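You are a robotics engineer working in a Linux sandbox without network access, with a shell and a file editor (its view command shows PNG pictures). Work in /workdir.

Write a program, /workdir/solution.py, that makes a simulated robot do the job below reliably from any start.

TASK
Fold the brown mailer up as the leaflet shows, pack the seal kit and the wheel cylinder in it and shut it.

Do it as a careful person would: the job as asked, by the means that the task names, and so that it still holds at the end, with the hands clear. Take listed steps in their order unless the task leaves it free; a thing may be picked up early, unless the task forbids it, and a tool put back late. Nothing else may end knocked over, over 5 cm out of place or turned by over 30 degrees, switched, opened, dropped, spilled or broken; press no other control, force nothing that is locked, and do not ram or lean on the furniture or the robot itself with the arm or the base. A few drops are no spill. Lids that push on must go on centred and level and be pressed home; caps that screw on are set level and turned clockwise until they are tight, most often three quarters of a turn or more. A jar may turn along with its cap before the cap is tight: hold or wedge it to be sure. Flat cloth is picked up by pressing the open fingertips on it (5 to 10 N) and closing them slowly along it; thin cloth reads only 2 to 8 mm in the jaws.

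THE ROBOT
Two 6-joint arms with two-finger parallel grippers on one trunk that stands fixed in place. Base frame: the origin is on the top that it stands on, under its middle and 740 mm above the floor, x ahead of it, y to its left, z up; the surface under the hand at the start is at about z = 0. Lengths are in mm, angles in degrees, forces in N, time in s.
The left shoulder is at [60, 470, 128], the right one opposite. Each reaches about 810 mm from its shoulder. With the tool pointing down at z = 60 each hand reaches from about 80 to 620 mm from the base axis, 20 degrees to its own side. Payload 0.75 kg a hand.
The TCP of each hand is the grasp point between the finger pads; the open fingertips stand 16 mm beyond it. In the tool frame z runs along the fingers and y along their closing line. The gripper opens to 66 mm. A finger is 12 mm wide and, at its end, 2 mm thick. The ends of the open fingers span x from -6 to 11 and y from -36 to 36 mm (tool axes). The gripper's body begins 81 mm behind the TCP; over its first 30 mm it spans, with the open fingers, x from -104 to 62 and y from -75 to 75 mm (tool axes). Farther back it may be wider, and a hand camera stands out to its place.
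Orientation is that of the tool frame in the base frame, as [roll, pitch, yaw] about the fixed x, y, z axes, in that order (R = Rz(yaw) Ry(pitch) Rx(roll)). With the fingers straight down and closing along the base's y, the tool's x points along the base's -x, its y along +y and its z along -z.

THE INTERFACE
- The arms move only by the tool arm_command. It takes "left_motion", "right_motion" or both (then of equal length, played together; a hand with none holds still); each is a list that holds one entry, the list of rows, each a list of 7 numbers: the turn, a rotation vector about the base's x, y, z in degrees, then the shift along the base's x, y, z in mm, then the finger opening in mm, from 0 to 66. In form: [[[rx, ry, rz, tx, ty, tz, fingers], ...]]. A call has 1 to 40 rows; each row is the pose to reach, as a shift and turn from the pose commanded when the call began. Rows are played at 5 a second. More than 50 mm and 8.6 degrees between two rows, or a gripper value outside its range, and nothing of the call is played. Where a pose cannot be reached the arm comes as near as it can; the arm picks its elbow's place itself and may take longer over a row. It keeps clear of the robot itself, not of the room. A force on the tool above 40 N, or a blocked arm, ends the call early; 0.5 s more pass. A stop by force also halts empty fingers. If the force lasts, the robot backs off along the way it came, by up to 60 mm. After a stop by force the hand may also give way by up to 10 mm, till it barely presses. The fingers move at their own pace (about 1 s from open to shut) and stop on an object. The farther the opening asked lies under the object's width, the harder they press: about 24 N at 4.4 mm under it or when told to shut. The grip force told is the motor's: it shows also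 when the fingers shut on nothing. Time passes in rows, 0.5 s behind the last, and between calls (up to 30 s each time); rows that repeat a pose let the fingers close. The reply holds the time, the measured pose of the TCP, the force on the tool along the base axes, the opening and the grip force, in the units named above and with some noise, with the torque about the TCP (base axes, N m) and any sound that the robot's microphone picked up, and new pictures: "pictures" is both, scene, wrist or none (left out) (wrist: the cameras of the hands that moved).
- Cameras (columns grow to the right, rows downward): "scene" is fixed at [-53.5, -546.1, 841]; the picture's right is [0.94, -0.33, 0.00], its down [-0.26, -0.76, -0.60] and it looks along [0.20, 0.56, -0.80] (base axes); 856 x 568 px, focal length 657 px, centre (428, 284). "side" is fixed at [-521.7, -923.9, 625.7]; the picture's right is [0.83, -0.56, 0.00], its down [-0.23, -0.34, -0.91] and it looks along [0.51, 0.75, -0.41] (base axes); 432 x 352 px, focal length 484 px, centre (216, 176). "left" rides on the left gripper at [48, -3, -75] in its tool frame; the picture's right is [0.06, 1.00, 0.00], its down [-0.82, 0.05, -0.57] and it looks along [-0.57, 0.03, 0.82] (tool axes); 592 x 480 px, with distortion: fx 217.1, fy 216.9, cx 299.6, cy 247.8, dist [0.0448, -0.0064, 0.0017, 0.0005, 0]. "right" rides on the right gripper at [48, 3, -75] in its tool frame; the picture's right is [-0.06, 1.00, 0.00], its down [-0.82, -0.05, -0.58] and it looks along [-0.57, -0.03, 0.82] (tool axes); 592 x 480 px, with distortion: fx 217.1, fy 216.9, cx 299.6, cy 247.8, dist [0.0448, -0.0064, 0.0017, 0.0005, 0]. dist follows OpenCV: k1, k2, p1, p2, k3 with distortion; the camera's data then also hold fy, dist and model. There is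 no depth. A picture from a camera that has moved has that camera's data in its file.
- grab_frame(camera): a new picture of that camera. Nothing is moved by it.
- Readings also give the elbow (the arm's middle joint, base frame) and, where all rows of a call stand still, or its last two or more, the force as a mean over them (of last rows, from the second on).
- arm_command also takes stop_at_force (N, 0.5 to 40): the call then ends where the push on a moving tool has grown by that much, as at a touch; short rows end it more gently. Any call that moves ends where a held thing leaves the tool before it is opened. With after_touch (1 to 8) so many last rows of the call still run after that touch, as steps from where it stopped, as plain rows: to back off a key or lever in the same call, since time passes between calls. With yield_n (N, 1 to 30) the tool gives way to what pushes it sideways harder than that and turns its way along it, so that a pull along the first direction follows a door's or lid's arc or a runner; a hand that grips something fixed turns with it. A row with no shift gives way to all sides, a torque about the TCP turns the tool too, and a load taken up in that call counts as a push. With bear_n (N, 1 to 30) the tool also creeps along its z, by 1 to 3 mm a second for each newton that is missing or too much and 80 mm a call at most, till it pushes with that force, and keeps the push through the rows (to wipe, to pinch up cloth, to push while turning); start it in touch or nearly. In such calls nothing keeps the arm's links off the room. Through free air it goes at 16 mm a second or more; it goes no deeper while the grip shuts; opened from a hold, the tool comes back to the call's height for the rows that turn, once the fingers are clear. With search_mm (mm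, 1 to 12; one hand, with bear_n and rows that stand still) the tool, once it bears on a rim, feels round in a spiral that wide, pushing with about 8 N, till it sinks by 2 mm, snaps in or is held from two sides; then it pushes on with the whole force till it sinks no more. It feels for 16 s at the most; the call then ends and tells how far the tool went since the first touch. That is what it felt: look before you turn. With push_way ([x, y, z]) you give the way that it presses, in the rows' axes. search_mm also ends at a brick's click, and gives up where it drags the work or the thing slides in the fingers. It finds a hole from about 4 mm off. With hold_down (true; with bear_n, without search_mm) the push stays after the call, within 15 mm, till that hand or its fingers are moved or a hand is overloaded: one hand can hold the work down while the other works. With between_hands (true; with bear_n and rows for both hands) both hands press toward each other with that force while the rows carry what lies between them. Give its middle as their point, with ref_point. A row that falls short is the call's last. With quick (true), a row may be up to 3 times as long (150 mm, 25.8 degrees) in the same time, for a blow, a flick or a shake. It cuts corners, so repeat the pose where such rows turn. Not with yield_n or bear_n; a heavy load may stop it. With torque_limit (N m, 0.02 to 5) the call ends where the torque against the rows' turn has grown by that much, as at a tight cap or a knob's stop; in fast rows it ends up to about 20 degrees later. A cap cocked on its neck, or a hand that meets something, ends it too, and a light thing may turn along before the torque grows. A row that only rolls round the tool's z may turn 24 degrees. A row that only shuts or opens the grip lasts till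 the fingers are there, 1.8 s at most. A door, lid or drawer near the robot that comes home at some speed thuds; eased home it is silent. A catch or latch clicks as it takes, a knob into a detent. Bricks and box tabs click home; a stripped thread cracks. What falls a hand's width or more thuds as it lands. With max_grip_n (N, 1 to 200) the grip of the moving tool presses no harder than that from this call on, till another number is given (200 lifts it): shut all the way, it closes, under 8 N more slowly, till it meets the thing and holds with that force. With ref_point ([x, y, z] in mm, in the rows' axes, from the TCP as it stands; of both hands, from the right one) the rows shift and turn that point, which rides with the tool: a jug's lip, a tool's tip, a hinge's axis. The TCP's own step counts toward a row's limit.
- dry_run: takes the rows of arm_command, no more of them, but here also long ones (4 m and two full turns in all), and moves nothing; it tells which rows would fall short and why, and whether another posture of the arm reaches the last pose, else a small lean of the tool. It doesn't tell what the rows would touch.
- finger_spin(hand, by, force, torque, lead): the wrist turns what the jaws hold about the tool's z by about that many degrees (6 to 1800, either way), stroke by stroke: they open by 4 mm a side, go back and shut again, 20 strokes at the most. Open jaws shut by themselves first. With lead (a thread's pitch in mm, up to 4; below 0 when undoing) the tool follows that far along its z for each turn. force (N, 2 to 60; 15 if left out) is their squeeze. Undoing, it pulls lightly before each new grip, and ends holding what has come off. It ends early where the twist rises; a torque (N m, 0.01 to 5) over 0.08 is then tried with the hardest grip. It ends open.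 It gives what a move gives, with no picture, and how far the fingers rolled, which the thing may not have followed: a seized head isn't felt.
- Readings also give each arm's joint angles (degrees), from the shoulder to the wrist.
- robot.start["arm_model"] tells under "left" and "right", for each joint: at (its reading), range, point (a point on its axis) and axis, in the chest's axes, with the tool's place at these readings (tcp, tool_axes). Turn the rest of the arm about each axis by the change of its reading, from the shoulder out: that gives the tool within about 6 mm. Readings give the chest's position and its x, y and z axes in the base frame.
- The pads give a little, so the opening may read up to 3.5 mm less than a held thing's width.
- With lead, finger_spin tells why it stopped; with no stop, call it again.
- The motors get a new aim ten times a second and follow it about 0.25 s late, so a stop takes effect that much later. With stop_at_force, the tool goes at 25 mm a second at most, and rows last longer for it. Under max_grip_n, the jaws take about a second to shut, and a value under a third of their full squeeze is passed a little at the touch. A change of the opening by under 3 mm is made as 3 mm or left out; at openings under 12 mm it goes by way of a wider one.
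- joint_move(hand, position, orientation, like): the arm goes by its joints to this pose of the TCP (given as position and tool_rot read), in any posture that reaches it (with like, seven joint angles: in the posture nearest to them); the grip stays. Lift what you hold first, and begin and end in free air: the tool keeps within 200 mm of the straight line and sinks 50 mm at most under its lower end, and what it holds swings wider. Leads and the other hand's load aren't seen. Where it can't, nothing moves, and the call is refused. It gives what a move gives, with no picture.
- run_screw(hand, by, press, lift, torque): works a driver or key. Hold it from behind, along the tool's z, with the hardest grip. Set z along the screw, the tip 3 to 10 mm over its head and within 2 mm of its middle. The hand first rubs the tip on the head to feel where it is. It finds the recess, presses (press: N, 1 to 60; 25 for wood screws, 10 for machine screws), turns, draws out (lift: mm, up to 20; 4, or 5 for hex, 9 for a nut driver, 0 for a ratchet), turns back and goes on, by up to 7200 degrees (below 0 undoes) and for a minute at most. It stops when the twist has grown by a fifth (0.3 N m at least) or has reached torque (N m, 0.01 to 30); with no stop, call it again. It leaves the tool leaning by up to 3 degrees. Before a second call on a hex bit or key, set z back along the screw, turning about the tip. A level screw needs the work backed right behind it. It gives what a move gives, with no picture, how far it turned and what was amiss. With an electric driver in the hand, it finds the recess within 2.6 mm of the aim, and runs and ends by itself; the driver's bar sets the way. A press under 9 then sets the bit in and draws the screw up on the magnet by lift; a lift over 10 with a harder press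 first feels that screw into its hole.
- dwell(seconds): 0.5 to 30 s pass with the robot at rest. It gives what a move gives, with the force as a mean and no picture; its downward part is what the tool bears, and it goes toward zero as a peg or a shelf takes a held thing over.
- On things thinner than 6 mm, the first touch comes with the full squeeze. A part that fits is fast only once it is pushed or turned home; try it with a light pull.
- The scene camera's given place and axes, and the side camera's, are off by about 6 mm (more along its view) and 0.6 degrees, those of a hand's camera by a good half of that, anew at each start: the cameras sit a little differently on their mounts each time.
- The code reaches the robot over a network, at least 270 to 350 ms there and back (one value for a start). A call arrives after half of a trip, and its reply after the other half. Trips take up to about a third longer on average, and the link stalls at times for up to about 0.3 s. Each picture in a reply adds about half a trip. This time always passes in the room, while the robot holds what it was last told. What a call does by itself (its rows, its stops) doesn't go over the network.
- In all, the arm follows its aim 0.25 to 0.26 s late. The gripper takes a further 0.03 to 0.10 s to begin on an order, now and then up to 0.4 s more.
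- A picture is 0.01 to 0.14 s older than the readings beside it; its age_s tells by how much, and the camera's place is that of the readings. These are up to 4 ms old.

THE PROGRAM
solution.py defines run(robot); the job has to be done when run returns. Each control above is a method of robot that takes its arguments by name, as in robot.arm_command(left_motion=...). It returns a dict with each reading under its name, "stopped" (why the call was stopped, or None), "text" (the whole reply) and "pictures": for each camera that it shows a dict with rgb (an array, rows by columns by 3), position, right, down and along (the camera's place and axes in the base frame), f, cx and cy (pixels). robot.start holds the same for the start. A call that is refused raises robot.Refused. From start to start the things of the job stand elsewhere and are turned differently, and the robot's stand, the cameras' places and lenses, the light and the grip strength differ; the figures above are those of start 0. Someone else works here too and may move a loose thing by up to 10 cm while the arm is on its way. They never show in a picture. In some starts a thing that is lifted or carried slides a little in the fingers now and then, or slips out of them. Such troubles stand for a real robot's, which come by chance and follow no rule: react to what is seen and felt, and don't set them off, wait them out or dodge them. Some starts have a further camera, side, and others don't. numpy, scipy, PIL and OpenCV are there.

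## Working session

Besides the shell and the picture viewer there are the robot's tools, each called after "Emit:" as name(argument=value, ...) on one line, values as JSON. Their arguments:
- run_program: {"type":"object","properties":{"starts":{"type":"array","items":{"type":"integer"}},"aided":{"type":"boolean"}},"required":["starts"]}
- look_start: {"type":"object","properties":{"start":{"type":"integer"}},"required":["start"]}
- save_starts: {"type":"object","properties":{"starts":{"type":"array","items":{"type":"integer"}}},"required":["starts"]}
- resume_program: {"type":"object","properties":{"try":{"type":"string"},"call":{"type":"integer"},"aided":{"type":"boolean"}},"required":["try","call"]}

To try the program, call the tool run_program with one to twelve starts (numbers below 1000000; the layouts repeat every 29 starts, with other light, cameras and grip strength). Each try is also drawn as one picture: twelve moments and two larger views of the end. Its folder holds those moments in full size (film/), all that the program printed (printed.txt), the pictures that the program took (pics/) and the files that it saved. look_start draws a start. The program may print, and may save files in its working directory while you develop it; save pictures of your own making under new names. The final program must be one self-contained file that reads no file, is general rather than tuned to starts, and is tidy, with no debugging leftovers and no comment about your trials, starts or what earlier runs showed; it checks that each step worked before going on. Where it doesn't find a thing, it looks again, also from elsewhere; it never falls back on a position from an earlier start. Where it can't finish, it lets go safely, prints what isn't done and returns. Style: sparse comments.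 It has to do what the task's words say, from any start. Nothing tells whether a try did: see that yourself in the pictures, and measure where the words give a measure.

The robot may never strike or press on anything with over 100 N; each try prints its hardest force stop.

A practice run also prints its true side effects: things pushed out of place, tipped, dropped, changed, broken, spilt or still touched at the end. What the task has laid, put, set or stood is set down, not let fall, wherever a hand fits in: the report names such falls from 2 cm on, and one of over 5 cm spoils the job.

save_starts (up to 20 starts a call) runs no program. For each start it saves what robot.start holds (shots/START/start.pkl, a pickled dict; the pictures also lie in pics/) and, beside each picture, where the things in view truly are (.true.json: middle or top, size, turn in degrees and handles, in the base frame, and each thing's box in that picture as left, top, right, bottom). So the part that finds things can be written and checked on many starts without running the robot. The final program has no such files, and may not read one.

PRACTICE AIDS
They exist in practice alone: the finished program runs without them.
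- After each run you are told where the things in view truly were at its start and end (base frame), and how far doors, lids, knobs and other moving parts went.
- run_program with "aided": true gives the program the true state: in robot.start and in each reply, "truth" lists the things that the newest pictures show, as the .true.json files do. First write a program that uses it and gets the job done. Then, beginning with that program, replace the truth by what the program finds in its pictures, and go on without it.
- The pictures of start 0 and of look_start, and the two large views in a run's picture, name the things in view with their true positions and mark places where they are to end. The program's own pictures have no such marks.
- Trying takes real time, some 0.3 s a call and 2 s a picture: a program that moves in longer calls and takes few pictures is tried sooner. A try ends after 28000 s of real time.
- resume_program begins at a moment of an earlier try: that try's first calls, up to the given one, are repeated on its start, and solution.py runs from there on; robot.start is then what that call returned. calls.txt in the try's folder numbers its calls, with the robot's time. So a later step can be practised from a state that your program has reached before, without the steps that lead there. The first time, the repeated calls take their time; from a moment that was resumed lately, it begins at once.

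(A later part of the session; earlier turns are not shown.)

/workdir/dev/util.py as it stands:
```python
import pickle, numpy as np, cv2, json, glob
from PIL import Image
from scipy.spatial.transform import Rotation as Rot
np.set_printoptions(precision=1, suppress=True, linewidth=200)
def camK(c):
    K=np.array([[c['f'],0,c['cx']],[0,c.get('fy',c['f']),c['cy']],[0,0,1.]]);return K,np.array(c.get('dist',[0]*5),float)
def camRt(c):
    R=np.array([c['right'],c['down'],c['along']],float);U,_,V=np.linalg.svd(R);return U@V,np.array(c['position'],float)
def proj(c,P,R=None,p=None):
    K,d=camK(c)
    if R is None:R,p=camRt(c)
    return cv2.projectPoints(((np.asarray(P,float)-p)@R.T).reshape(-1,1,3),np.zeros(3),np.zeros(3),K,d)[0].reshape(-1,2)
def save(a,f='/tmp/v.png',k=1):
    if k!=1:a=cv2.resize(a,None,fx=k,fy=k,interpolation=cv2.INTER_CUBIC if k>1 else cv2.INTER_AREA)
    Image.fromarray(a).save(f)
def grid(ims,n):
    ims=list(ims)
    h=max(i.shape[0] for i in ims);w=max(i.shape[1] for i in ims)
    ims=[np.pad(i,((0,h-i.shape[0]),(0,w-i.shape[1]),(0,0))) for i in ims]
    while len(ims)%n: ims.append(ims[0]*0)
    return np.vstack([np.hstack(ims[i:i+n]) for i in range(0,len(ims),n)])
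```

```bash
cd /workdir; cat dev/geo.py dev/box.py dev/arm.py
```

```text
import copy, itertools
import numpy as np, cv2
from scipy.spatial.transform import Rotation as Rot
A = lambda *v: np.array(v, float)
UP = A(0, 0, 1)
def unit(v):
    v = np.asarray(v, float); return v / np.maximum(np.linalg.norm(v, axis=-1, keepdims=True), 1e-9)
def rpy(v): return Rot.from_euler('xyz', v, degrees=True).as_matrix()
def rotv(v): return cv2.Rodrigues(np.radians(np.asarray(v, float)))[0]
def logr(R): return Rot.from_matrix(R).as_rotvec(degrees=True)
def Rz(a): return rotv([0, 0, a])
def grid(*axes): return np.array(list(itertools.product(*axes)), float)
def mirrored(half): return half + [(u, -v) for u, v in half[::-1] if v]
def panels():
    """name: (parent, point on the crease, way in which the flat panel points, outline)"""
    P = dict(base=(None, (0, 0), (1, 0), mirrored([(-51.5, 88.2), (51.5, 88.2)])),
             front=('base', (-51.5, 0), (-1, 0), mirrored([(-106, 0), (-109, 7.4), (-116.6, 10.5), (-116.6, 85), (-51.5, 85)])),
             back=('base', (51.5, 0), (1, 0), mirrored([(51.5, 85), (116.5, 85)])),
             lid=('back', (116.5, 0), (1, 0), mirrored([(116.5, 77), (216.1, 77)])),
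             tuck=('lid', (216.1, 0), (1, 0), mirrored([(216.1, 72.6), (255, 72.4), (263, 70), (268.5, 65.6), (272.3, 60), (274.2, 52)])))
    ear = [(54.5, 85), (58, 132.3), (98.4, 132.3), (113, 106.3), (114.8, 85)]
    wing = [(120, 77), (124.5, 97.7), (131.8, 108.4), (141, 118), (150.7, 126), (160.3, 132.8), (189.5, 132.9), (209, 77)]
    band = lambda w0, v0, w1, v1: [(-w0, v0), (-w1, v1), (w1, v1), (w0, v0)]
    for s, n in ((1, 'L'), (-1, 'R')):
        for name, parent, v, poly in (('fear', 'front', 85, [(-u, v) for u, v in ear]), ('bear', 'back', 85, ear), ('wing', 'lid', 77, wing),
                                      ('outer', 'base', 88.2, band(52.9, 88.2, 52.9, 153.2)), ('top', 'outer' + n, 153.2, band(48.7, 153.2, 48.7, 160)),
                                      ('inner', 'top' + n, 160, band(48.7, 160, 45.7, 223))):
            P[name + n] = (parent, (0, s * v), (0, s), [(u, s * v) for u, v in poly])
    return P
PANELS = panels()
class Mailer:
    """Pose and crease angles. Its frame: origin under the middle of the floor, u toward the lid, v to the left."""
    def __init__(s):
        s.p, s.yaw, s.angle = np.zeros(3), 0., dict.fromkeys(PANELS, 0.)
    def at(s, *p): return s.p + Rz(s.yaw) @ A(*p)
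    def way(s, *p): return Rz(s.yaw) @ A(*p)
    def local(s, p): return (p - s.p) @ Rz(s.yaw)
    def aim(s, heading, tilt, roll=0): return aim(heading + s.yaw, tilt, roll)
    def frames(s, **angle):
        F = {}
        for name, (parent, at, out, _) in PANELS.items():
            if parent is None: F[name] = Rz(s.yaw), s.p; continue
            R, t = F[parent]; h = A(*at, 1.5); Q = rotv(A(out[1], -out[0], 0) * angle.get(name, s.angle[name]))
            F[name] = R @ Q, t + R @ (h - Q @ h)
        return F
    def on(s, name, u, v, z=1.5, **angle):
        R, t = s.frames(**angle)[name]; return R @ A(u, v, z) + t
def frame(z, x):
    z = unit(z); x = unit(np.asarray(x, float) - z * np.dot(x, z))
    return np.column_stack([x, np.cross(z, x), z])
DOWN = frame([0, 0, -1], [-1, 0, 0])
def aim(heading, tilt, roll=0):
    """Fingers lean by tilt from straight down toward heading; at roll 0 they close across that heading."""
    return Rz(heading) @ rotv([0, -tilt, 0]) @ Rz(roll) @ DOWN
JOINTS = [0, 1, 3, 4, 5, 6]
TIP = A(2., 0, 16)
class Kin:
    def __init__(s, m, chest):
        s.q0 = A(*m['at'])[JOINTS]; s.range = np.array(m['range'], float)[JOINTS] + (1.5, -1.5)
        s.axis = [unit(m['axis'][j]) for j in JOINTS]; s.point = [A(*m['point'][j]) + chest for j in JOINTS]
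        s.tcp = A(*m['tcp']) + chest
        U, _, V = np.linalg.svd(np.array(m['tool_axes'], float).T); s.tool = U @ V
    def warped(s, e):
        """The same arm with errors in the zeros of its joints, and with its foot shifted and tilted."""
        k = copy.copy(s); Q = rotv(e[9:12]); move = lambda p: Q @ (p - s.point[0]) + s.point[0] + e[6:9]
        k.q0, k.axis, k.point, k.tcp, k.tool = s.q0 - e[:6], [Q @ a for a in s.axis], [move(p) for p in s.point], move(s.tcp), Q @ s.tool
        return k
    def fk(s, q, full=False):
        R, t, ax, pt = np.eye(3), np.zeros(3), [], []
        for a0, p0, d in zip(s.axis, s.point, q - s.q0):
            a, p = R @ a0, R @ p0 + t; ax.append(a); pt.append(p)
            Q = rotv(a * d); R = Q @ R; t = Q @ (t - p) + p
        p, R = R @ s.tcp + t, R @ s.tool
        if not full: return p, R
        ax, pt = np.array(ax), np.array(pt)
        return p, R, np.r_[np.radians(np.cross(ax, p - pt)).T, ax.T], pt
    def ik(s, p, R, q, turn=3, off=A(0, 0, 0)):
        W = A(1, 1, 1, turn, turn, turn)
        for _ in range(60):
            p1, R1, J, _ = s.fk(q, True); p1 = p1 + R1 @ off
            if off.any(): J[:3] += np.radians(np.cross(J[3:].T, R1 @ off)).T
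            e = np.r_[p - p1, np.degrees(cv2.Rodrigues(R @ R1.T)[0].ravel())] * W
            if np.abs(e).max() < .02: break
            pull = (J.T @ (W * e)); J = J * W[:, None] * np.where(pull > 0, q < s.range[:, 1], q > s.range[:, 0]); d = np.linalg.solve(J.T @ J + np.eye(6) * .01, J.T @ e)
            q = np.clip(q + d * min(1, 15 / np.abs(d).max()), *s.range.T)
        return q, np.abs(e).max()
    def solve(s, p, R):
        """Joint angles for a pose with the wrist bent downward, or None."""
        w = p - R[:, 2] * 200 - s.point[0]; w0 = s.point[4] - s.point[0]
        q1 = s.q0[0] + s.axis[0][2] * ((np.degrees(np.arctan2(w[1], w[0]) - np.arctan2(w0[1], w0[0])) + 180) % 360 - 180)
        for q6 in (0, 120, -120):
            q, err = s.ik(p, R, A(q1, 10, 100, 0, 60, q6))
            if err < 1 and q[4] > 0 and abs(q[3]) < 150: return q
class Hand:
    def __init__(s, bot, name):
        s.bot, s.name = bot, name
        s.real = s.kin = Kin(bot.last['arm_model'][name], A(0, 0, round(bot.last['chest position'][2])))
        s.way = np.zeros(6); s.bias = np.zeros(6)
        s.drag = A(.22, 1., .45, .12, .18, .05); s.doubt = np.array([np.diag([.1, (.35 * f) ** 2]) for f in s.drag]); s.learnt = s.q()
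        s.aim = s.q(); s.cmd = s.kin.fk(s.aim + s.lead(s.aim))
        s.grip = float(np.clip(round(s.width()), 0, 66))
    def get(s, k): return np.array(s.bot.last[s.name + '_' + k], float)
    def width(s): return float(s.get('gripper_width'))
    def read(s): return s.get('position'), rpy(s.get('tool_rot'))
    def q(s):
        q = s.get('joint angles')[JOINTS]; p, R, J, _ = s.kin.fk(q, True); J = J[:3]
        return q + J.T @ np.linalg.solve(J @ J.T + np.eye(3) * .3, s.get('position') - p)
    def true(s): return s.real.fk(s.q())
    def tip(s, off=TIP):
        p, R = s.true(); return p + R @ off
    def lead(s, q):
        """How far the command has to run ahead of each joint: sag under the arm's weight and friction."""
        r = s.stretch(q)
        return A(0, -.55 * r, -.45, 0, -.05, 0) + s.drag * s.way * A(1, .35 + .75 * r, 1, 1, 1, 1) + s.bias
    def stretch(s, q):
        pt = s.kin.fk(q, True)[3]; return np.linalg.norm(pt[4, :2] - pt[0, :2]) / 450
    def learn(s):
        """Takes what the joints still lack, at rest in free air, into the estimates of sag and friction."""
        q = s.q(); miss = s.aim - q; moved = np.abs(q - s.learnt).max()
        for j, w in enumerate(s.way * A(1, .35 + .75 * s.stretch(q), 1, 1, 1, 1)):
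            P = s.doubt[j] + np.diag([.02 + min(moved, 40) * .002, .0005]); H = A(1, w); K = P @ H / (H @ P @ H)
            s.bias[j] += K[0] * miss[j]; s.drag[j] = np.clip(s.drag[j] + K[1] * miss[j], 0, 2); s.doubt[j] = P - np.outer(K, H @ P)
        s.aim = s.learnt = q
    def rebase(s):
        s.cmd = s.read(); s.aim = s.q(); s.way = np.zeros(6); s.bias = np.zeros(6)
    def sunk(s, by): s.cmd = s.cmd[0] + by, s.cmd[1]
    def aimed(s, off=TIP):
        p, R = s.real.fk(s.aim); return p + R @ off, R
    def rows(s, way, speed, turn, off):
        p, R = s.aimed(off); q = s.aim; g = s.grip; out = []
        for w in way:
            w = (*w, None, None)
            p1 = p if w[0] is None else np.asarray(w[0], float); R1 = R if w[1] is None else w[1]; g1 = g if w[2] is None else w[2]
            d = logr(R1 @ R.T)
            n = max(1, int(np.ceil(max(np.linalg.norm(p1 - p) / speed, np.linalg.norm(d) / turn) - 1e-3)))
            for k in range(1, n + 1):
                Rk = rotv(d * k / n) @ R; pk = p + (p1 - p) * k / n
                q, err = s.real.ik(pk - Rk @ off, Rk, q)
                if err > 1: log('UNREACHABLE', s.name, pk, q, err); q = s.real.ik(pk, Rk, q, .6, off)[0]
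                out.append((q, g + (g1 - g) * k / n))
            p, R, g = p1, R1, g1
        return out
    def swing(s, p, R, grip, off=TIP):
        """Rows to a pose far off: the point goes straight, the wrist turns the way its joints allow."""
        q0, q1 = s.aim, s.real.solve(p - R @ off, R); p0 = s.aimed(off)[0]
        if q1 is None or abs(q1 - q0)[3:].max() < 60: return [(p, R, grip)]
        Rs = [s.real.fk(q0 + (q1 - q0) * t)[1] for t in np.linspace(0, 1, 9)]
        return [(p0 + (p - p0) * k / 8, Rs[k], grip) for k in range(1, 9)]
    def play(s, rows):
        p0, R0 = s.cmd; out = []
        for q, s.grip in rows:
            s.way = np.clip(s.way + (q - s.aim) / .08, -1, 1); s.aim = q
            p, R = s.kin.fk(q + s.lead(q)); step, turn = p - s.cmd[0], logr(R @ s.cmd[1].T)
            k = 1 / max(1, np.linalg.norm(step) / 49, np.linalg.norm(turn) / 8.5)
            s.cmd = p, R = s.cmd[0] + k * step, rotv(k * turn) @ s.cmd[1]
            out.append([*map(float, logr(R @ R0.T)), *map(float, p - p0), float(s.grip)])
        return [out]
class Blocked(Exception):
    """A move met something."""
class Failed(Exception):
    """A step cannot be done."""
DOWNWARD = dict(push_way=[0, 0, -1])
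class Bot:
    def __init__(s, robot):
        s.r = robot; s.last = robot.start; s.box = Mailer(); s.holds = {}; s.seated = set(); s.clicks = 0; s.station = s.packed = None
        s.L, s.R = s.hands = Hand(s, 'left'), Hand(s, 'right')
    def call(s, name, **a):
        r = getattr(s.r, name)(**a)
        if 'left_position' in r: s.last = r
        s.clicks += 'click' in r.get('text', '')
        return r
    def go(s, ways, speed=30, turn=6.5, hold=1, off=TIP, renew=True, **kw):
        """Moves hands through waypoints (place, orientation, opening). It goes on after a stop that was not their fault."""
        rows = {h: h.rows(w, speed, turn, off) for h, w in ways.items()}; n = max(len(v) for v in rows.values()) + hold; i = stops = 0
        for v in rows.values(): v += [v[-1]] * (n - len(v))
        while i < n:
            r = s.call('arm_command', **{h.name + '_motion': h.play(v[i:i + 40]) for h, v in rows.items()}, **kw)
            if not r['stopped']:
                for h in ways:
                    if h.name + ' hand out of reach' in r['text']: h.rebase()
                i += 40; continue
            stops += 1; guilty = [h for h in s.hands if '(%s hand)' % h.name in r['text'] and 'left the tool' not in r['stopped']]
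            for h in s.hands: h.rebase()
            for h in list(s.holds):
                tag, force = s.holds.pop(h)
                if h in ways: continue
                if renew and force: before = h.tip(); s.press([h], force * (.85 if h in guilty else 1), tag); s.box.p = s.box.p + (h.tip() - before) * (.8, .8, 0)
                else: s.holds[h] = None if tag != 'wall' else tag, 0
            if stops > 2 or any(h in ways for h in guilty): raise Blocked
            i += int(np.argmin(sum(np.array([np.abs(q - h.aim).max() for q, _ in v[i:i + 40]]) for h, v in rows.items())))
        return r
    def press(s, hands, force, tag):
        """Bears down on the work, and keeps doing so."""
        for f in force * A(1, .8, .6):
            try: s.go({h: [(None,)] for h in hands}, hold=7, bear_n=float(f), **DOWNWARD); break
            except Blocked: continue
        s.holds.update(dict.fromkeys(hands, (tag, f)))
    def holding(s, h, tag): return s.holds.get(h, (None,))[0] == tag
    def settle(s, goals, off=TIP, tol=1., n=3):
        for _ in range(n):
            bad = {h: [g] for h, g in goals.items() if np.linalg.norm(h.tip(off) - g[0]) > tol}
            for h in goals: h.learn()
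            if not bad: break
            s.go(bad, off=off)
    def resync(s, h):
        """Sets the commanded pose anew, in free air, after pressing has shifted it."""
        s.holds.pop(h, None); h.cmd = p, R = h.kin.fk(h.aim + h.lead(h.aim))
        try: s.call('joint_move', hand=h.name, position=[*map(float, p)], orientation=[*map(float, Rot.from_matrix(R).as_euler('xyz', degrees=True))])
        except s.r.Refused: log('REFUSED'); h.cmd = h.kin.fk(h.q() + h.lead(h.aim)); h.aim = h.q()
```

```bash
cd /workdir; cat dev/see.py; cat dev/dbg.py
```

```text
def survey():
    """Points along the panels' edges with their outward normals, a map of the flat blank, and which crease moves which panel."""
    rim, chart, moves = [], np.full((500, 500), -1, np.int16), np.eye(len(PANELS), dtype=bool)
    for k, (parent, _, _, shape) in enumerate(PANELS.values()):
        shape = np.array(shape, float); cv2.fillPoly(chart, [np.int32((shape + CHART) * 16)], k, shift=4)
        sense = np.sign(cv2.contourArea(np.float32(shape), True))
        for a, b in zip(shape, np.roll(shape, -1, 0)):
            length = np.linalg.norm(b - a); t = (b - a) / length; n = int(length / 6.5)
            rim += [(k, *(a + t * length * (i + .5) / n), t[1] * sense, -t[0] * sense) for i in range(n)]
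        if parent: moves[:, k] |= moves[:, list(PANELS).index(parent)]
    rim = np.array(rim); return rim[:, 0].astype(int), rim[:, 1:3], rim[:, 3:], chart, moves
CHART = A(170, 250)
RIM_PANEL, RIM_AT, RIM_OUT, PANEL_MAP, MOVES = survey()
CREASE_AT = np.array([(*p[1], 1.5) for p in PANELS.values()])
CREASE_WAY = np.array([(p[2][1], -p[2][0], 0) for p in PANELS.values()], float)
def twists(axes, points):
    """Shift and turn, per degree, of turns about axes through points."""
    return np.radians(np.c_[np.cross(points, axes), axes])
def free_twists(R, p): return np.r_[np.c_[R.T, np.zeros((3, 3))], twists(R.T, p)]
class Guess:
    """Unknowns, with what is expected of them."""
    def __init__(s, mean, doubt):
        s.mean = np.array(mean, float); s.x = s.mean.copy(); s.doubt = np.zeros_like(s.x) + doubt; s.left = s.doubt.copy()
def layout(place, bends):
    """The frames of all panels."""
    m = Mailer(); m.p, m.yaw, m.angle = A(*place[:2], 0), place[2], dict(zip(PANELS, bends))
    return [np.array(k) for k in zip(*m.frames().values())]
class View:
    """A picture without distortion. rig holds the errors of joints, foot and mount, own what is left of them in this picture."""
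    def __init__(s, c, rig, hand, hidden, slack):
        U, _, V = np.linalg.svd(np.array([c['right'], c['down'], c['along']], float).T); R, p = U @ V, np.array(c['position'], float)
        s.K = np.array([[c['f'], 0, c['cx']], [0, c.get('fy', c['f']), c['cy']], [0, 0, 1.]]); s.rgb = np.asarray(c['rgb'])
        s.mask = np.zeros(s.rgb.shape[:2], np.uint8)
        if 'dist' in c:
            flat = cv2.undistort(np.dstack([s.rgb, s.mask + 255]), s.K, np.array(c['dist'], float)); s.rgb, s.mask = flat[..., :3].copy(), cv2.dilate(np.uint8(flat[..., 3] < 255), None)
        s.rig, s.hand, s.hidden, s.own = rig, hand, hidden, Guess(np.zeros(6), np.repeat(slack, 3))
        if hand: s.q = hand.q(); p0, R0 = hand.kin.fk(s.q); R, p = R0.T @ R, (p - p0) @ R0
        s.mount = R, p; s.update()
        light = cv2.GaussianBlur(np.log(s.rgb.astype(np.float32) + 10), (0, 0), .6)
        for hull in hidden: s.cover(hull)
        s.img = np.dstack([light.mean(2), 2.5 * (light[..., 0] - light[..., 2]), np.full_like(light[..., 0], .5)]); s.img[s.mask > 0] = np.nan
    def update(s):
        R, p = s.mount; R, p = rotv(s.rig.x[15:]) @ R, p + s.rig.x[12:15]; Rt, pivot, joints = np.eye(3), A(200, 100, 0), np.zeros((12, 6))
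        if s.hand:
            pt, Rt, J, at = s.hand.kin.warped(s.rig.x).fk(s.q, True); R, p, pivot, joints = Rt @ R, pt + Rt @ p, pt + Rt @ TIP, np.r_[twists(J[3:].T, at), free_twists(np.eye(3), at[0])]
        Q = rotv(s.own.x[3:]); s.R, s.p = Q @ R, Q @ (p - pivot) + pivot + s.own.x[:3]
        s.twists = np.r_[joints, free_twists(Rt, s.p), free_twists(np.eye(3), pivot)]; s.M = s.R @ s.K.T
    def pixel(s, P):
        Q = (P - s.p) @ s.M; return np.where(Q[..., 2:] > 8, Q[..., :2] / np.maximum(Q[..., 2:], 8), -99)
    def rays(s, q): return np.concatenate([q, np.ones_like(q[..., :1])], -1) @ np.linalg.inv(s.M)
    def at(s, q): return cv2.remap(s.img, np.float32(q), None, cv2.INTER_LINEAR, borderValue=(np.nan,) * 3)
    def cover(s, hull):
        Q = (hull - s.p) @ s.M; a, b = Q[Q[:, 2] > 8][:, None], Q[Q[:, 2] <= 8][None]
        Q = np.r_[a[:, 0], (a + (b - a) * (a[..., 2:] - 8) / (a[..., 2:] - b[..., 2:])).reshape(-1, 3)]
        if len(Q): cv2.fillConvexPoly(s.mask, cv2.convexHull(np.int32(Q[:, :2] / Q[:, 2:])), 1)
    def cast(s, F, rays):
        """The panel that each ray meets first (or -1), and how far along."""
        eye = np.einsum('kji,kj->ki', F[0], s.p - F[1]); D = rays @ F[0]
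        far = ((3 * (eye[:, 2] > 1.5) - eye[:, 2])[:, None] / (D[..., 2] + 1e-9))
        u, v = (np.clip(eye[:, i, None] + far * D[..., i] + CHART[i] + .5, 0, 499).astype(int) for i in (0, 1))
        far = np.where((PANEL_MAP[v, u] == np.arange(len(eye))[:, None]) & (far > 0), far, np.inf); first = far.min(0)
        return np.where(first < np.inf, far.argmin(0), -1), first
    def edges(s, F, panels=None):
        """The edges that face the camera: panel, place, way across the line of sight, and whether anything but card lies behind."""
        side = ((s.p - F[1]) * F[0][:, :, 2]).sum(1) > 1.5; i = slice(None) if panels is None else panels[RIM_PANEL]; k = RIM_PANEL[i]; R = F[0][k]
        P = np.einsum('nij,nj->ni', R, np.c_[RIM_AT[i], 3 * side[k]]) + F[1][k]; out = np.einsum('nij,nj->ni', R[:, :, :2], RIM_OUT[i]); ray = P - s.p
        across = unit(np.cross(ray, np.cross(out, R[:, :, 2]))); slant = (across * out).sum(1); across *= np.sign(slant)[:, None]
        hit, far = (x.reshape(2, -1) for x in s.cast(F, np.r_[ray - 2.5 * out, ray + 5 * across]))
        flush = (hit[1] >= 0) & (np.abs((F[0][hit[1], :, 2] * R[:, :, 2]).sum(1)) > .9) & (side[hit[1]] == side[k])
        keep = (hit[0] == k) & (np.abs(slant) > .15) & ~flush & ((far[1] - 1) * np.linalg.norm(ray, axis=1) > -9)
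        return k[keep], P[keep], across[keep], hit[1][keep] < 0
    def learn(s, F=None):
        """Rates each pixel as card by its colour, from where card is expected, or else as brighter and browner than the table."""
        q = grid(range(2, s.img.shape[1], 6), range(2, s.img.shape[0], 6)); c = s.at(q[None])[0]; rays = s.rays(q); seen = np.isfinite(c[:, 0])
        spot = s.p - rays * (s.p[2] / np.minimum(rays[:, 2:], -1e-3)); near = seen & (np.linalg.norm(spot[:, :2] - (230, 50), axis=1) < (700 if s.hand else 430)) & (spot[:, 0] > -40)
        img = np.nan_to_num(s.img[..., :2])
        if near.sum() < 50: return
        if F is None:
            tone = np.percentile(c[near, 1], 60); wood = near & (c[:, 1] > tone - .4); d = img - np.percentile(c[wood, :2], 40, axis=0)
            s.img[..., 2] = np.clip(d[..., 0] * 1.6 + d[..., 1] * 1., 0, 1) * (d[..., 1] > -.4); return
        card = seen & (s.cast(F, rays)[0] >= 0); cell = np.clip((img - (2.3, -1)) * (16, 14), 0, 63).astype(np.uint8); cells = cell[np.int32(q[:, 1]), np.int32(q[:, 0])].astype(int) @ (64, 1)
        count = lambda pick: cv2.GaussianBlur(np.float32(np.bincount(cells[pick], minlength=4096).reshape(64, 64)), (0, 0), 1.)
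        yes, no = count(card), count(near & ~card); s.img[..., 2] = ((yes + .01) / (yes + no + .03))[cell[..., 0], cell[..., 1]]
def edginess(inner, outer, open_):
    """How well two colours fit an edge of card, from 0 to 1."""
    step = np.minimum(np.hypot(inner[..., 0] - outer[..., 0], inner[..., 1] - outer[..., 1]) / .3, 1)
    return step * inner[..., 2] * np.where(open_, 1 - outer[..., 2], .5)
def place_search(views, place, bends, reach, step, about):
    """Tries shifts and turns all round a place. Returns the best."""
    n = np.ceil(np.divide(reach, step)); H = grid(*(np.arange(-k, k + 1) * d for k, d in zip(n[[0, 0, 1]], A(*step)[[0, 0, 1]]))); F = layout(place, bends); score = 0
    turns, which = np.unique(H[:, 2], return_inverse=True); Q = np.array([Rz(a) for a in turns]); shift = (H * (1, 1, 0) + about)[:, None]
    for v in views:
        _, P, across, open_ = (x[::2] for x in v.edges(F)); gap = np.maximum(.7 * step[0], 1.5 * np.linalg.norm(P - v.p, axis=1, keepdims=True) / v.K[0, 0])
        if not len(P): continue
        inner, outer = (v.at(v.pixel(((P + k * gap * across - about) @ Q.transpose(0, 2, 1))[which] + shift)) for k in (-1, 1))
        score = score + np.nansum(edginess(inner, outer, open_) - .12, 1)
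    h = H[np.argmax(score - 2 * ((H / A(*reach)[[0, 0, 1]]) ** 2).sum(1))]
    return A(*(Rz(h[2]) @ (A(*place[:2], 0) - about) + about + h * (1, 1, 0))[:2], place[2] + h[2])
def bend_search(views, place, bends, j):
    """Tries the angles of one crease."""
    def score(a):
        bends.x[j] = a; F = layout(place, bends.x); total = -((a - bends.mean[j]) / bends.doubt[j]) ** 2 / 2
        for v in views:
            _, P, across, open_ = v.edges(F, MOVES[j])
            if len(P): total += np.nansum(edginess(*v.at(v.pixel(P + 3.5 * A(-1, 1)[:, None, None] * across)), open_) - .12)
        return total
    n = int(bends.doubt[j] * .8); bends.x[j] = max(bends.mean[j] + np.arange(-n, n + 1) * 3.5, key=score)
def match(v, F, reach):
    """Looks for each edge within reach (mm) of where it should be. Keeps in the view: panel, point, normal, offset along it, weight."""
    k, P, across, open_ = v.edges(F); q = v.pixel(P); seen = np.isfinite(v.at(q[None])[0, :, 0]) if len(P) else np.zeros(0, bool)
    k, P, across, open_, q = (x[seen] for x in (k, P, across, open_, q)); v.found = None
    if len(P) < 3: return
    tangent = v.pixel(P + unit(np.cross(across, P - v.p))) - q; n = unit(tangent[:, ::-1] * (1, -1)); scale = ((v.pixel(P + across) - q) * n).sum(1); n *= np.sign(scale)[:, None]
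    scale = np.clip(np.abs(scale), .7, 2); tap = .5 * np.maximum(scale, 1); t = np.arange(-2 * reach - 8, 2 * reach + 9.)
    line = q[:, None] + (n * tap[:, None])[:, None] * t[:, None]; c = sum(v.at(line + d * unit(tangent)[:, None] * scale[:, None, None]) for d in (-2, 0, 2)) / 3
    slope = np.hypot(*(c[:, 2:, :2] - c[:, :-2, :2]).transpose(2, 0, 1) * A(1, .5)[:, None, None]); slope = (slope[:, 5:-7] + 2 * slope[:, 6:-6] + slope[:, 7:-5]) / 4
    wide = (c[:, :-4] + c[:, 2:-2] + c[:, 4:]) / 3; fit = edginess(wide[:, :-12], wide[:, 12:], open_[:, None])
    peak = (slope[:, 1:-1] >= slope[:, :-2]) & (slope[:, 1:-1] > slope[:, 2:]); off = t[8:-8] * tap[:, None]
    rate = np.nan_to_num(fit * peak * np.sqrt(np.minimum(slope[:, 1:-1] / .25, 1))); best = (rate * np.exp(-.6 * (off / scale[:, None] / reach) ** 2)).argmax(1); i = np.arange(len(P))
    a, b, c = (slope[i, best + d] for d in range(3)); off = off[i, best] + np.nan_to_num(tap * .5 * (a - c) / np.minimum(a - 2 * b + c, -1e-6))
    v.found = dict(k=k, at=np.einsum('nji,nj->ni', F[0][k], P - F[1][k]), n=n, goal=(q * n).sum(1) + off, w=np.clip(rate[i, best] / .3 - .15, 0, 1), scale=scale,
                   clear=np.isfinite(fit[:, fit.shape[1] // 2]), open=open_)
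def solve(views, bends, tol, rounds=3):
    """Robust least squares for all unknowns that the views hang on. tol is the misfit, in mm, from which a point counts less."""
    views = [v for v in views if v.found]; blocks = list(dict.fromkeys([bends] + [g for v in views for g in (v.place, v.rig, v.own)]))
    ends = np.cumsum([len(g.x) for g in blocks]); cols = {g: np.arange(e - len(g.x), e) for g, e in zip(blocks, ends)}
    for _ in range(rounds):
        H = np.diag(np.concatenate([g.doubt ** -2. for g in blocks])); rhs = H @ np.concatenate([g.mean - g.x for g in blocks]); frames = {}
        for v in views:
            F = frames[v.place] = frames.get(v.place) or layout(v.place.x, bends.x); f = v.found; k = f['k']
            P = np.einsum('nij,nj->ni', F[0][k], f['at']) + F[1][k]; q = v.pixel(P); along = (q * f['n']).sum(1)
            g = (f['n'] @ v.M[:, :2].T - along[:, None] * v.M[:, 2]) / np.maximum((P - v.p) @ v.M[:, 2:], 8) / f['scale'][:, None]; g = np.c_[g, np.cross(P, g)]
            creases = twists(np.einsum('kij,kj->ki', F[0], CREASE_WAY), np.einsum('kij,kj->ki', F[0], CREASE_AT) + F[1])
            J = np.c_[g @ creases.T * MOVES[:, k].T, g @ free_twists(np.eye(3), F[1][0])[[0, 1, 5]].T, -g @ v.twists.T]
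            f['miss'] = miss = (f['goal'] - along) / f['scale']; w = f['w'] / (1 + (miss / tol) ** 2) ** 2 / tol ** 2
            c = np.concatenate([cols[x] for x in (bends, v.place, v.rig, v.own)]); H[np.ix_(c, c)] += J.T @ (J * w[:, None]); rhs[c] += J.T @ (w * miss)
        C = np.linalg.inv(H); d = C @ rhs
        for g in blocks: g.x = g.x + d[cols[g]]; g.left = np.sqrt(np.diag(C))[cols[g]]
        for v in views: v.update()
    return C, cols
def refine(views, bends, reaches):
    for reach in reaches:
        for v in views: match(v, layout(v.place.x, bends.x), reach)
        solve(views, bends, max(reach / 2.5, .9))
def support(views, panels=None):
    """How many of the edge points in view were found where they belong, and how many were in view."""
    good = seen = 0
    for f in (v.found for v in views if v.found):
        pick = f['clear'] & (True if panels is None else panels[f['k']]); hit = (f['w'] > .25) & (np.abs(f['miss']) < 1.6)
        good += int((pick & hit).sum()); seen += int((pick & (hit | f['open'])).sum())
    return good, seen
FINGER = np.array([(x, y, z) for z, xs, ys in ((17.5, (-7, 11), (-1.5, 4)), (-36, (-24, 24), (1, 29)), (-53, (-30, 30), (2, 35)), (-75, (-30, 30), (2, 35))) for x in xs for y in ys], float)
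def rod(a, b, r): return np.vstack([p + r * grid(*[(-1, 1)] * 3) for p in (a, b)])
def bulk(h, own):
    """Convex shapes round a hand and its arm. Its own camera sees only the fingers."""
    p, R, _, at = h.real.fk(h.q(), True); shape = FINGER + (0 if own else 3) * np.sign(FINGER - FINGER.mean(0))
    parts = [(shape + (0, h.width() / 2, 0)) * (1, k, 1) for k in (-1, 1)]
    if not own: parts += [grid((-38, 30), (-80, 80), (-110, -70)), grid((25, 66), (-14, 14), (-100, -68)), grid((-120, 38), (-36, 36), (-155, -90)), grid((-38, 38), (-38, 38), (-235, -105))]
    return [x @ R.T + p for x in parts] + ([] if own else [rod(at[4], at[2], 36), rod(at[2], at[1], 36), rod(at[1], at[0] * (1, 1, 0), 55)])
POLE = [rod(A(0, 0, 40), A(0, 0, 50), 42), rod(A(-5, 0, 90), A(-100, 0, 650), 20)]
def find_flat(v, guess, reach):
    """Fits the flat blank to one picture, whose camera may be some degrees off. Tells whether it fits."""
    flat = Guess(np.zeros(len(PANELS)), 1e-3); rig, slack = v.rig, v.own.doubt; v.rig = Guess(rig.x, 1e-3); v.own.doubt = np.repeat((8., 3.), 3); x = guess; v.learn()
    for span, step in ([(reach, (25, 10))] if reach[0] > 50 else []) + [((40, 12), (8, 3))]: x = place_search([v], x, flat.x, span, step, A(*x[:2], 0) + Rz(x[2]) @ A(50, 0, 0))
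    v.place = Guess(x, (20, 20, 6)); refine([v], flat, (14, 9)); v.learn(layout(v.place.x, flat.x)); refine([v], flat, (6, 4, 3))
    good, seen = support([v]); v.rig, v.own.doubt = rig, slack
    return good > max(45, .7 * seen)
def calibrate(views, place):
    """Finds the errors of joints and camera mounts from pictures that were each fitted to the flat blank."""
    flat = Guess(np.zeros(len(PANELS)), 1e-3)
    for v in views: v.place = place; v.found['w'] = v.found['w'] * (np.abs(v.found['miss']) < 2); v.own.x = np.zeros(6); v.update()
    for tol in (30, 8, 3, 1): solve(views, flat, tol, 2)
    return flat
def take_view(b, name, slack):
    hand = {'left': b.L, 'right': b.R}.get(name); hidden = POLE + [x for h in (b.L, b.R) for x in bulk(h, h is hand)]
    return View(b.call('grab_frame', camera=name)['pictures'][name], b.rigs[name], hand, hidden, slack)
ARM_DOUBT = A(3, 3, 3, 3, 3, 3, 2, 2.5, 2, .45, .6, .1, 3, 3, 3, .4, .4, .4)
SCENE_DOUBT = np.r_[np.full(12, 1e-3), 8, 8, 8, .6, .6, .6]
import pickle, os, json
LOG = open('log.txt', 'w')
np.set_printoptions(precision=1, suppress=True, linewidth=200)
def log(*a): print(*a, file=LOG, flush=True)
MOCK = os.getcwd().startswith('/tmp/mock')
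WATCH, ALL = False, ('scene', 'left', 'right')
TRUTH, TRACE, N, STEP = {}, [], [0], ['']
NAMES = {'front wall': 'front', 'back wall': 'back', 'lid': 'lid', 'tuck flap': 'tuck'}
for _s, _n in (('left', 'L'), ('right', 'R')):
    NAMES.update({_s + k: v + _n for k, v in ((' front ear', 'fear'), (' back ear', 'bear'), (' lid wing', 'wing'), (' outer wall', 'outer'), (' wall top', 'top'), (' inner wall', 'inner'))})
KNOWN = tuple(h + k + ':' for h in ('left_', 'right_') for k in ('position', 'tool_rot', 'force', 'torque', 'gripper_width', 'gripper_force', 'joint angles', 'elbow')) + ('time_s', 'chest', 'taken', 'stops so', 'left_mean', 'right_mean', 'left joints allow', 'right joints allow', 'left_still', 'right_still')
def take(r):
    for x in r.get('truth') or []:
        k = x['name'].replace('brown mailer ', ''); TRUTH[NAMES.get(k, k)] = x
_call = Bot.call
def _logged(s, name, **a):
    N[0] += 1; r = _call(s, name, **a); take(r)
    if name == 'grab_frame' and STEP[0] == 'start' and not MOCK: pickle.dump((r, s.last), open('%03d_tour_%s.pkl' % (N[0], a['camera']), 'wb'))
    for l in r.get('text', '').split('\n'):
        if l and not l.startswith(KNOWN) and name != 'grab_frame' and not MOCK: log(N[0], '>>', l.replace('; the commanded pose is now the measured one', '').replace('(the readings are from after the stop)', '')[:230])
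    return r
Bot.call = _logged
def show(b, tag, *hs, off=TIP):
    m = b.box
    for h in hs or (b.L, b.R):
        log(N[0], tag, h.name[0], 'tip', m.local(h.tip(off)), 'err', (h.tip(off) - h.aimed(off)[0]) @ Rz(m.yaw), 'F', (h.get('force') @ Rz(m.yaw)).round(), 'w', h.width())
def snap(b, tag, cams, **info):
    TRUTH.clear()
    for c in cams:
        r = b.call('grab_frame', camera=c)
        pickle.dump((r, dict(b.last, step=STEP[0], box=copy.deepcopy(vars(b.box)), holds=[h.name for h in b.holds], **info)), open('%03d_%s_%s.pkl' % (N[0], tag, c), 'wb'))
    t = TRUTH.get('brown mailer')
    log(N[0], tag, 't', b.last['time_s'], t and (t['centre'], t['yaw'] + 90, t['tilt']), ' '.join('%s=%.0f' % (k, TRUTH[k]['now']) for k in PANELS if abs(TRUTH.get(k, {}).get('now', 0)) >= 1.5))
def peek(b, tag, *cams, **expect):
    if MOCK: b.r.expect(b, STEP[0] + ':' + tag, expect)
    elif WATCH or tag in ALWAYS: snap(b, tag, cams or ('scene',))
def pin(b, place):
    t = TRUTH.get('brown mailer'); log('  free place', place.x, t and (t['centre'], t['yaw'] + 90))
    if t and PIN: place.mean = A(*t['centre'][:2], place.x[2] + (t['yaw'] + 90 - place.x[2] + 180) % 360 - 180); place.doubt = A(.3, .3, .3)
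def true_look(b, doubt=12, place=None, was=None, **expect):
    m = b.box
    if MOCK: return b.r.expect(b, STEP[0] + ':look', dict(expect, **({} if place is None else dict(pose=place))))
    snap(b, 'look', ('scene', 'left', 'right'), args=dict(doubt=doubt, place=place, was=was, **expect)); t = TRUTH.get('brown mailer')
    if t: m.p, m.yaw = A(*t['centre'][:2], 0), m.yaw + (t['yaw'] + 90 - m.yaw + 180) % 360 - 180
    m.angle.update(expect); m.angle.update({k: TRUTH[k]['now'] for k in PANELS if 'now' in TRUTH.get(k, {})})
def mock_start(b):
    b.rigs = {}
    for poses in TOUR: b.go({h: h.swing(A(*k[:3]), aim(*k[3:]), 66) for h, k in zip(b.hands, poses)}, speed=42, turn=7.8); peek(b, 'tour')
ALWAYS, PIN, STOP = ('blocked', 'goods', 'high', 'above', 'lifted', 'down', 'pinch', 'up', 'under'), True, None
def run(robot):
    """Runs the steps; /workdir/resume.pkl (if there) is the state saved after one of them."""
    old = pickle.load(open('/workdir/resume.pkl', 'rb')) if os.path.exists('/workdir/resume.pkl') else None
    if old: robot.start.setdefault('arm_model', old['arm_model'])
    b = Bot(robot); model = robot.start['arm_model']; take(robot.start); todo = [(f.__name__ + e, f, e, g) for f, e, g in STEPS]; names = [k[0] for k in todo]
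    if STOP: todo = todo[:names.index(STOP) + 1]
    if MOCK: robot.bot = b; todo[0] = ('start', mock_start, '', {})
    if old:
        b.rigs = {k: Guess(x, 1e-3) for k, x in old['rigs'].items()}
        for h in b.hands: vars(h).update(old[h.name]); h.real = h.kin.warped(b.rigs[h.name].x)
        vars(b.box).update(old['box']); vars(b).update(old['bot']); N[0] = old['n']; b.holds = {h: old['holds'][h.name] for h in b.hands if h.name in old['holds']}
        todo = todo[names.index(old['step']) + 1:]
        if MOCK: robot.place(old)
    for name, *step in todo:
        log('==', name); STEP[0] = name
        try: perform(b, *step)
        except Failed as e: log('FAILED', name); print('FAILED', name); MOCK or snap(b, 'failed', ('scene', 'left', 'right')); return
        st = dict(step=name, n=N[0], arm_model=model, box=vars(b.box), last={k: v for k, v in b.last.items() if k != 'pictures'}, holds={h.name: k for h, k in b.holds.items()},
                  bot={k: v for k, v in vars(b).items() if k not in ('r', 'last', 'box', 'L', 'R', 'rigs', 'hands', 'holds')}, rigs={k: g.x for k, g in b.rigs.items()})
        for h in b.hands: st[h.name] = {k: v for k, v in vars(h).items() if k not in ('bot', 'kin', 'real')}
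        pickle.dump(st, open('state_%s.pkl' % name, 'wb'))
```

```bash
cd /workdir; cat dev/act.py; cat dev/vt.py
```

```text
def pad(R, width): return finger(R, -UP, width)
def finger(R, way, width):
    """The tip of the finger that lies toward a way."""
    return TIP + A(0, width / 2, 0) * np.sign(R[:, 1] @ way + 1e-9)
def corners(R, width): return (grid((-6, 11), (-width / 2 - 2, width / 2 + 2), (16,)) - TIP) @ R.T
def sole(R, width=0):
    """The lowest point of the fingertips, from their middle."""
    C = corners(R, width); w = np.exp(C[:, 2].min() - C[:, 2]); return A(*(w @ C / w.sum())[:2], C[:, 2].min())
def give(h):
    """How far the arm yields upward, in mm per N."""
    return .1 + .9 * (np.linalg.norm((h.tip() - h.kin.point[0])[:2]) / 600) ** 2
def travel(b, h, *poses, grip=0, off=TIP):
    for p, R in poses: b.go({h: h.swing(p, R, grip, off)}, off=off, hold=0)
def touch(b, h, p, R, off):
    """Sets a fingertip lightly on the table."""
    p = p + ((R @ (off - TIP))[2] - sole(R, h.grip)[2]) * UP
    b.go({h: [(p + 20 * UP, R), (p + 9 * UP,)]}, off=off, speed=8)
    b.settle({h: (p + 6 * UP, R)}, off=off, n=2)
    b.go({h: [(p - max(2, 3 * give(h)) * UP,)]}, off=off, speed=4)
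    for _ in range(4):
        z = h.tip(off)[2]; b.go({h: [(h.aimed(off)[0] - 1.5 * UP,)]}, off=off)
        if z - h.tip(off)[2] < .4: break
    log('  touch', h.name[0], 'z %.1f give %.2f pen %.1f' % (h.tip(off)[2] - p[2], give(h), (h.tip(off) - h.aimed(off)[0])[2]), 'F', h.get('force'))
def hold(b, goals, force, tag):
    """Presses on the card with the fingertips."""
    low = {h: p - sole(R, h.grip) for h, (p, R) in goals.items()}
    b.go({h: [(low[h] + 24 * UP, goals[h][1]), (low[h] + 8 * UP,)] for h in goals}, speed=14)
    b.settle({h: (low[h] + 5 * UP, goals[h][1]) for h in goals}, tol=2, n=1)
    b.go({h: [(low[h],)] for h in goals}, speed=4, hold=0); b.press(goals, force, tag)
    for h in goals: log('  hold', h.name[0], b.box.local(h.tip() - low[h] + b.box.p), 'F', h.get('force'))
def let_go(b, hands, by=60):
    hands = [h for h in hands if h in b.holds]
    if hands: b.go({h: [(h.tip() + 25 * UP,), (h.tip() + 25 * UP - (by - 25) * h.true()[1][:, 2],)] for h in hands}, speed=20, hold=0)
    for h in hands: b.resync(h)
def back_out(b, h):
    """Draws a hand that is near the work back along its fingers."""
    for _ in range(3):
        p, R = h.true(); b.holds.pop(h, None)
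        if p[2] > 230 or np.linalg.norm(p - b.box.p) > 260 and p[2] > 90: break
        try:
            if h.get('gripper_force') > 4 and h.width() > 2: b.go({h: [(None, None, min(66, h.width() + 14))]}, hold=3, max_grip_n=200)
            b.go({h: [(h.tip() - 25 * R[:, 2],), (h.tip() - 75 * R[:, 2] + 10 * UP,)]}, speed=12, max_grip_n=200); break
        except Blocked: continue
    b.resync(h)
def follow(b, h, way, off=TIP, most=28, near=2.5, tries=3):
    """Goes through poses under load, one at a time, and leads by what the arm has yielded so far."""
    lag, start = np.zeros(3), b.box.p
    for k, (p, *rest) in enumerate(way + way[-1:] * tries):
        p = p + b.box.p - start
        b.go({h: [(p + lag, *rest)]}, speed=9, off=off, hold=0); lack = p - h.tip(off)
        if k >= len(way) - 1: log('    lack', lack @ Rz(b.box.yaw), 'lag', lag @ Rz(b.box.yaw), 'F', (h.get('force') @ Rz(b.box.yaw)).round(), 'other', (b.L if h is b.R else b.R).get('force').round())
        if k >= len(way) - 1 and np.linalg.norm(lack) < near: break
        lag = lag + .85 * lack; lag *= min(1, most / np.linalg.norm(lag))
def steer(b, h, way, loose=A(0, 0, 0), **kw):
    """Like follow, but with time for the fingers at each pose. Along loose the hand may stay off."""
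    lag, start = np.zeros(3), b.box.p
    for p, *rest in way:
        p = p + b.box.p - start; b.go({h: [(p + lag, *rest)]}, speed=10, **kw); lack = p - h.tip(); lag += .7 * (lack - loose * (loose @ lack)); peek(b, 'steer', h.name)
    return lag
def arc(at, a0, a1, step=9): return [at(a) for a in np.linspace(a0, a1, int(abs(a1 - a0) / step) + 2)[1:]]
def blend(m, a0, a1, R0, R1): return lambda a: m.aim(*(A(*R0) + (A(*R1) - R0) * np.clip((a - a0) / (a1 - a0), 0, 1)))
FLANKS = np.array([(x, y * (2 + .44 * d), -d) for d in np.arange(0, 60, 1.) for x in (min(-8, -5 - .33 * d), max(9, 5 + .33 * d)) for y in (-1, 1)])
def face(m, name, u, v, R, top=99, inner=False):
    """Where the shut fingertips are when they, or their flanks up to top above them, bear on a panel's outer (or inner) face, for each angle of its crease."""
    _, _, out, shape = PANELS[name]; rest = max(np.dot(shape, out)) - np.dot((u, v), out)
    def at(a, **others):
        F, t = m.frames(**{name: a}, **others)[name]; n = F[:, 2] * (-1 if inner else 1); Q = R(a) if callable(R) else R; P = FLANKS @ Q.T
        return F @ A(u, v, 3 * inner) + t - n * (P @ n)[(P @ F @ A(*out, 0) < rest) & (P[:, 2] < top)].max(), Q
    return at
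def clasp(b, h, pose):
    """Takes an upright wall in the jaws from above."""
    p, Q = pose(); travel(b, h, (p - 80 * Q[:, 2], Q), grip=40); look(b); p, Q = pose()
    b.settle({h: (p - 45 * Q[:, 2], Q)}, n=2); b.go({h: [(p,)]}, speed=12); b.settle({h: (p, Q)}, n=1, tol=2); b.go({h: [(None, None, 0)]}, hold=6)
def unclasp(b, h):
    b.go({h: [(None, None, 36)]}, hold=3); b.go({h: [(h.tip() - 80 * h.true()[1][:, 2],)]}, speed=15, hold=0); b.resync(h)
STATIONS = dict(back=(148, 166, 53), front=(270, 158, 11), R=(236, 162, 8), L=(264, 58, 0))
def carry(b, h, pose, station, slack=6):
    """Slides the mailer to a station by one of its walls. The wall bends before the mailer follows, so a second try aims beyond."""
    m, b.station = b.box, station; x, y, yaw = STATIONS[station]; lead = np.zeros(3)
    for k in range(5):
        miss = A(x, y, 0) - m.p
        if abs(yaw - m.yaw) < 2.5 + k and np.linalg.norm(miss) < slack + 3 * k: return
        if k == 4: raise Failed
        if k: lead += .7 * miss * min(1, 25 / np.linalg.norm(miss))
        clasp(b, h, pose); before = A(*m.p[:2], m.yaw); R = Rz(yaw - m.yaw); goal = A(x, y, 1.5) + lead + R @ (h.tip() - m.p), R @ h.aimed()[1]
        b.go({h: [goal]}, speed=14, turn=3.5); b.settle({h: goal}, n=1, tol=2); show(b, 'carried', h); unclasp(b, h); look(b, place=A(x, y, yaw), was=before)
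class Side:
    """The mailer as seen for the work on one side. Figures are given for the right one and mirrored for the left."""
    def __init__(s, b, end):
        s.m, s.end, s.k = b.box, end, 1 if end == 'R' else -1; s.work, s.hold = (b.R, b.L)[::s.k]
    def n(s, name): return name if name in PANELS else name + s.end
    def all(s, **angles): return {s.n(k): a for k, a in angles.items()}
    def at(s, u, v, z): return s.m.at(u, v * s.k, z)
    def way(s, u, v, z): return s.m.way(u, v * s.k, z)
    def aim(s, heading, tilt, roll): return s.m.aim(heading * s.k, tilt, roll * s.k)
    def on(s, name, u, v, z=1.5, **angles): return s.m.on(s.n(name), u, v * s.k, z, **s.all(**angles))
    def face(s, name, u, v, R, **kw): return face(s.m, s.n(name), u, v * s.k, R, **kw)
    def angle(s, name): return s.m.angle[s.n(name)]
"""vision test helpers"""
import sys,os,time; sys.path.insert(0,'/workdir/dev')
import util; from util import pickle,glob,json
for f in('geo','box','arm','see'): exec(compile(open(f'/workdir/dev/{f}.py').read(),f,'exec'))
np.set_printoptions(precision=1,suppress=True,linewidth=200)
class Rb:
    def __init__(s,start): s.start=start
def mkview(b,name,c,rigs,slack):
    h={'left':b.L,'right':b.R}.get(name)
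    for k in (b.L,b.R): k.real=k.kin.warped(rigs[k.name].x)
    return View(c,rigs[name],h,POLE+[x for k in(b.L,b.R) for x in bulk(k,k is h)],slack)
def newrigs(): return {k:Guess(np.zeros(18),SCENE_DOUBT if k=='scene' else ARM_DOUBT) for k in('left','right','scene')}
log=print
def draw(v,bends,W=440,card=False,text=''):
    F=layout(v.place.x,bends.x);im=v.rgb.copy()
    if card: im=np.uint8(np.nan_to_num(v.img[...,2:])*255).repeat(3,2)
    im[v.mask>0]=im[v.mask>0]*.6+(0,0,70);M=np.array([[W/592,0,0],[0,W/592,0]])
    if not v.hand:
        c=F[1][0]+(0,0,40)+F[0][0][:,0]*40;q=v.pixel(c);s=W/2/(260*v.K[0,0]/np.linalg.norm(c-v.p));M=np.array([[s,0,W/2-q[0]*s],[0,s,W*.405-q[1]*s]])
    im=cv2.warpAffine(im,M,(W,int(W*.81)),flags=cv2.INTER_AREA);f=getattr(v,'found',None)
    if f:
        P=np.einsum('nij,nj->ni',F[0][f['k']],f['at'])+F[1][f['k']]
        for q,w,m,c in zip(v.pixel(P),f['w'],f.get('miss',f['w']*0),f['clear']): cv2.circle(im,tuple(np.int32((M@A(*q,1))*16)),20,(0,230,0) if w>.25 and abs(m)<1.6 else (255,0,0) if c else (0,200,255),-1,cv2.LINE_AA,4)
    cv2.putText(im,text,(3,14),0,.5,(255,255,0),1);return im
```

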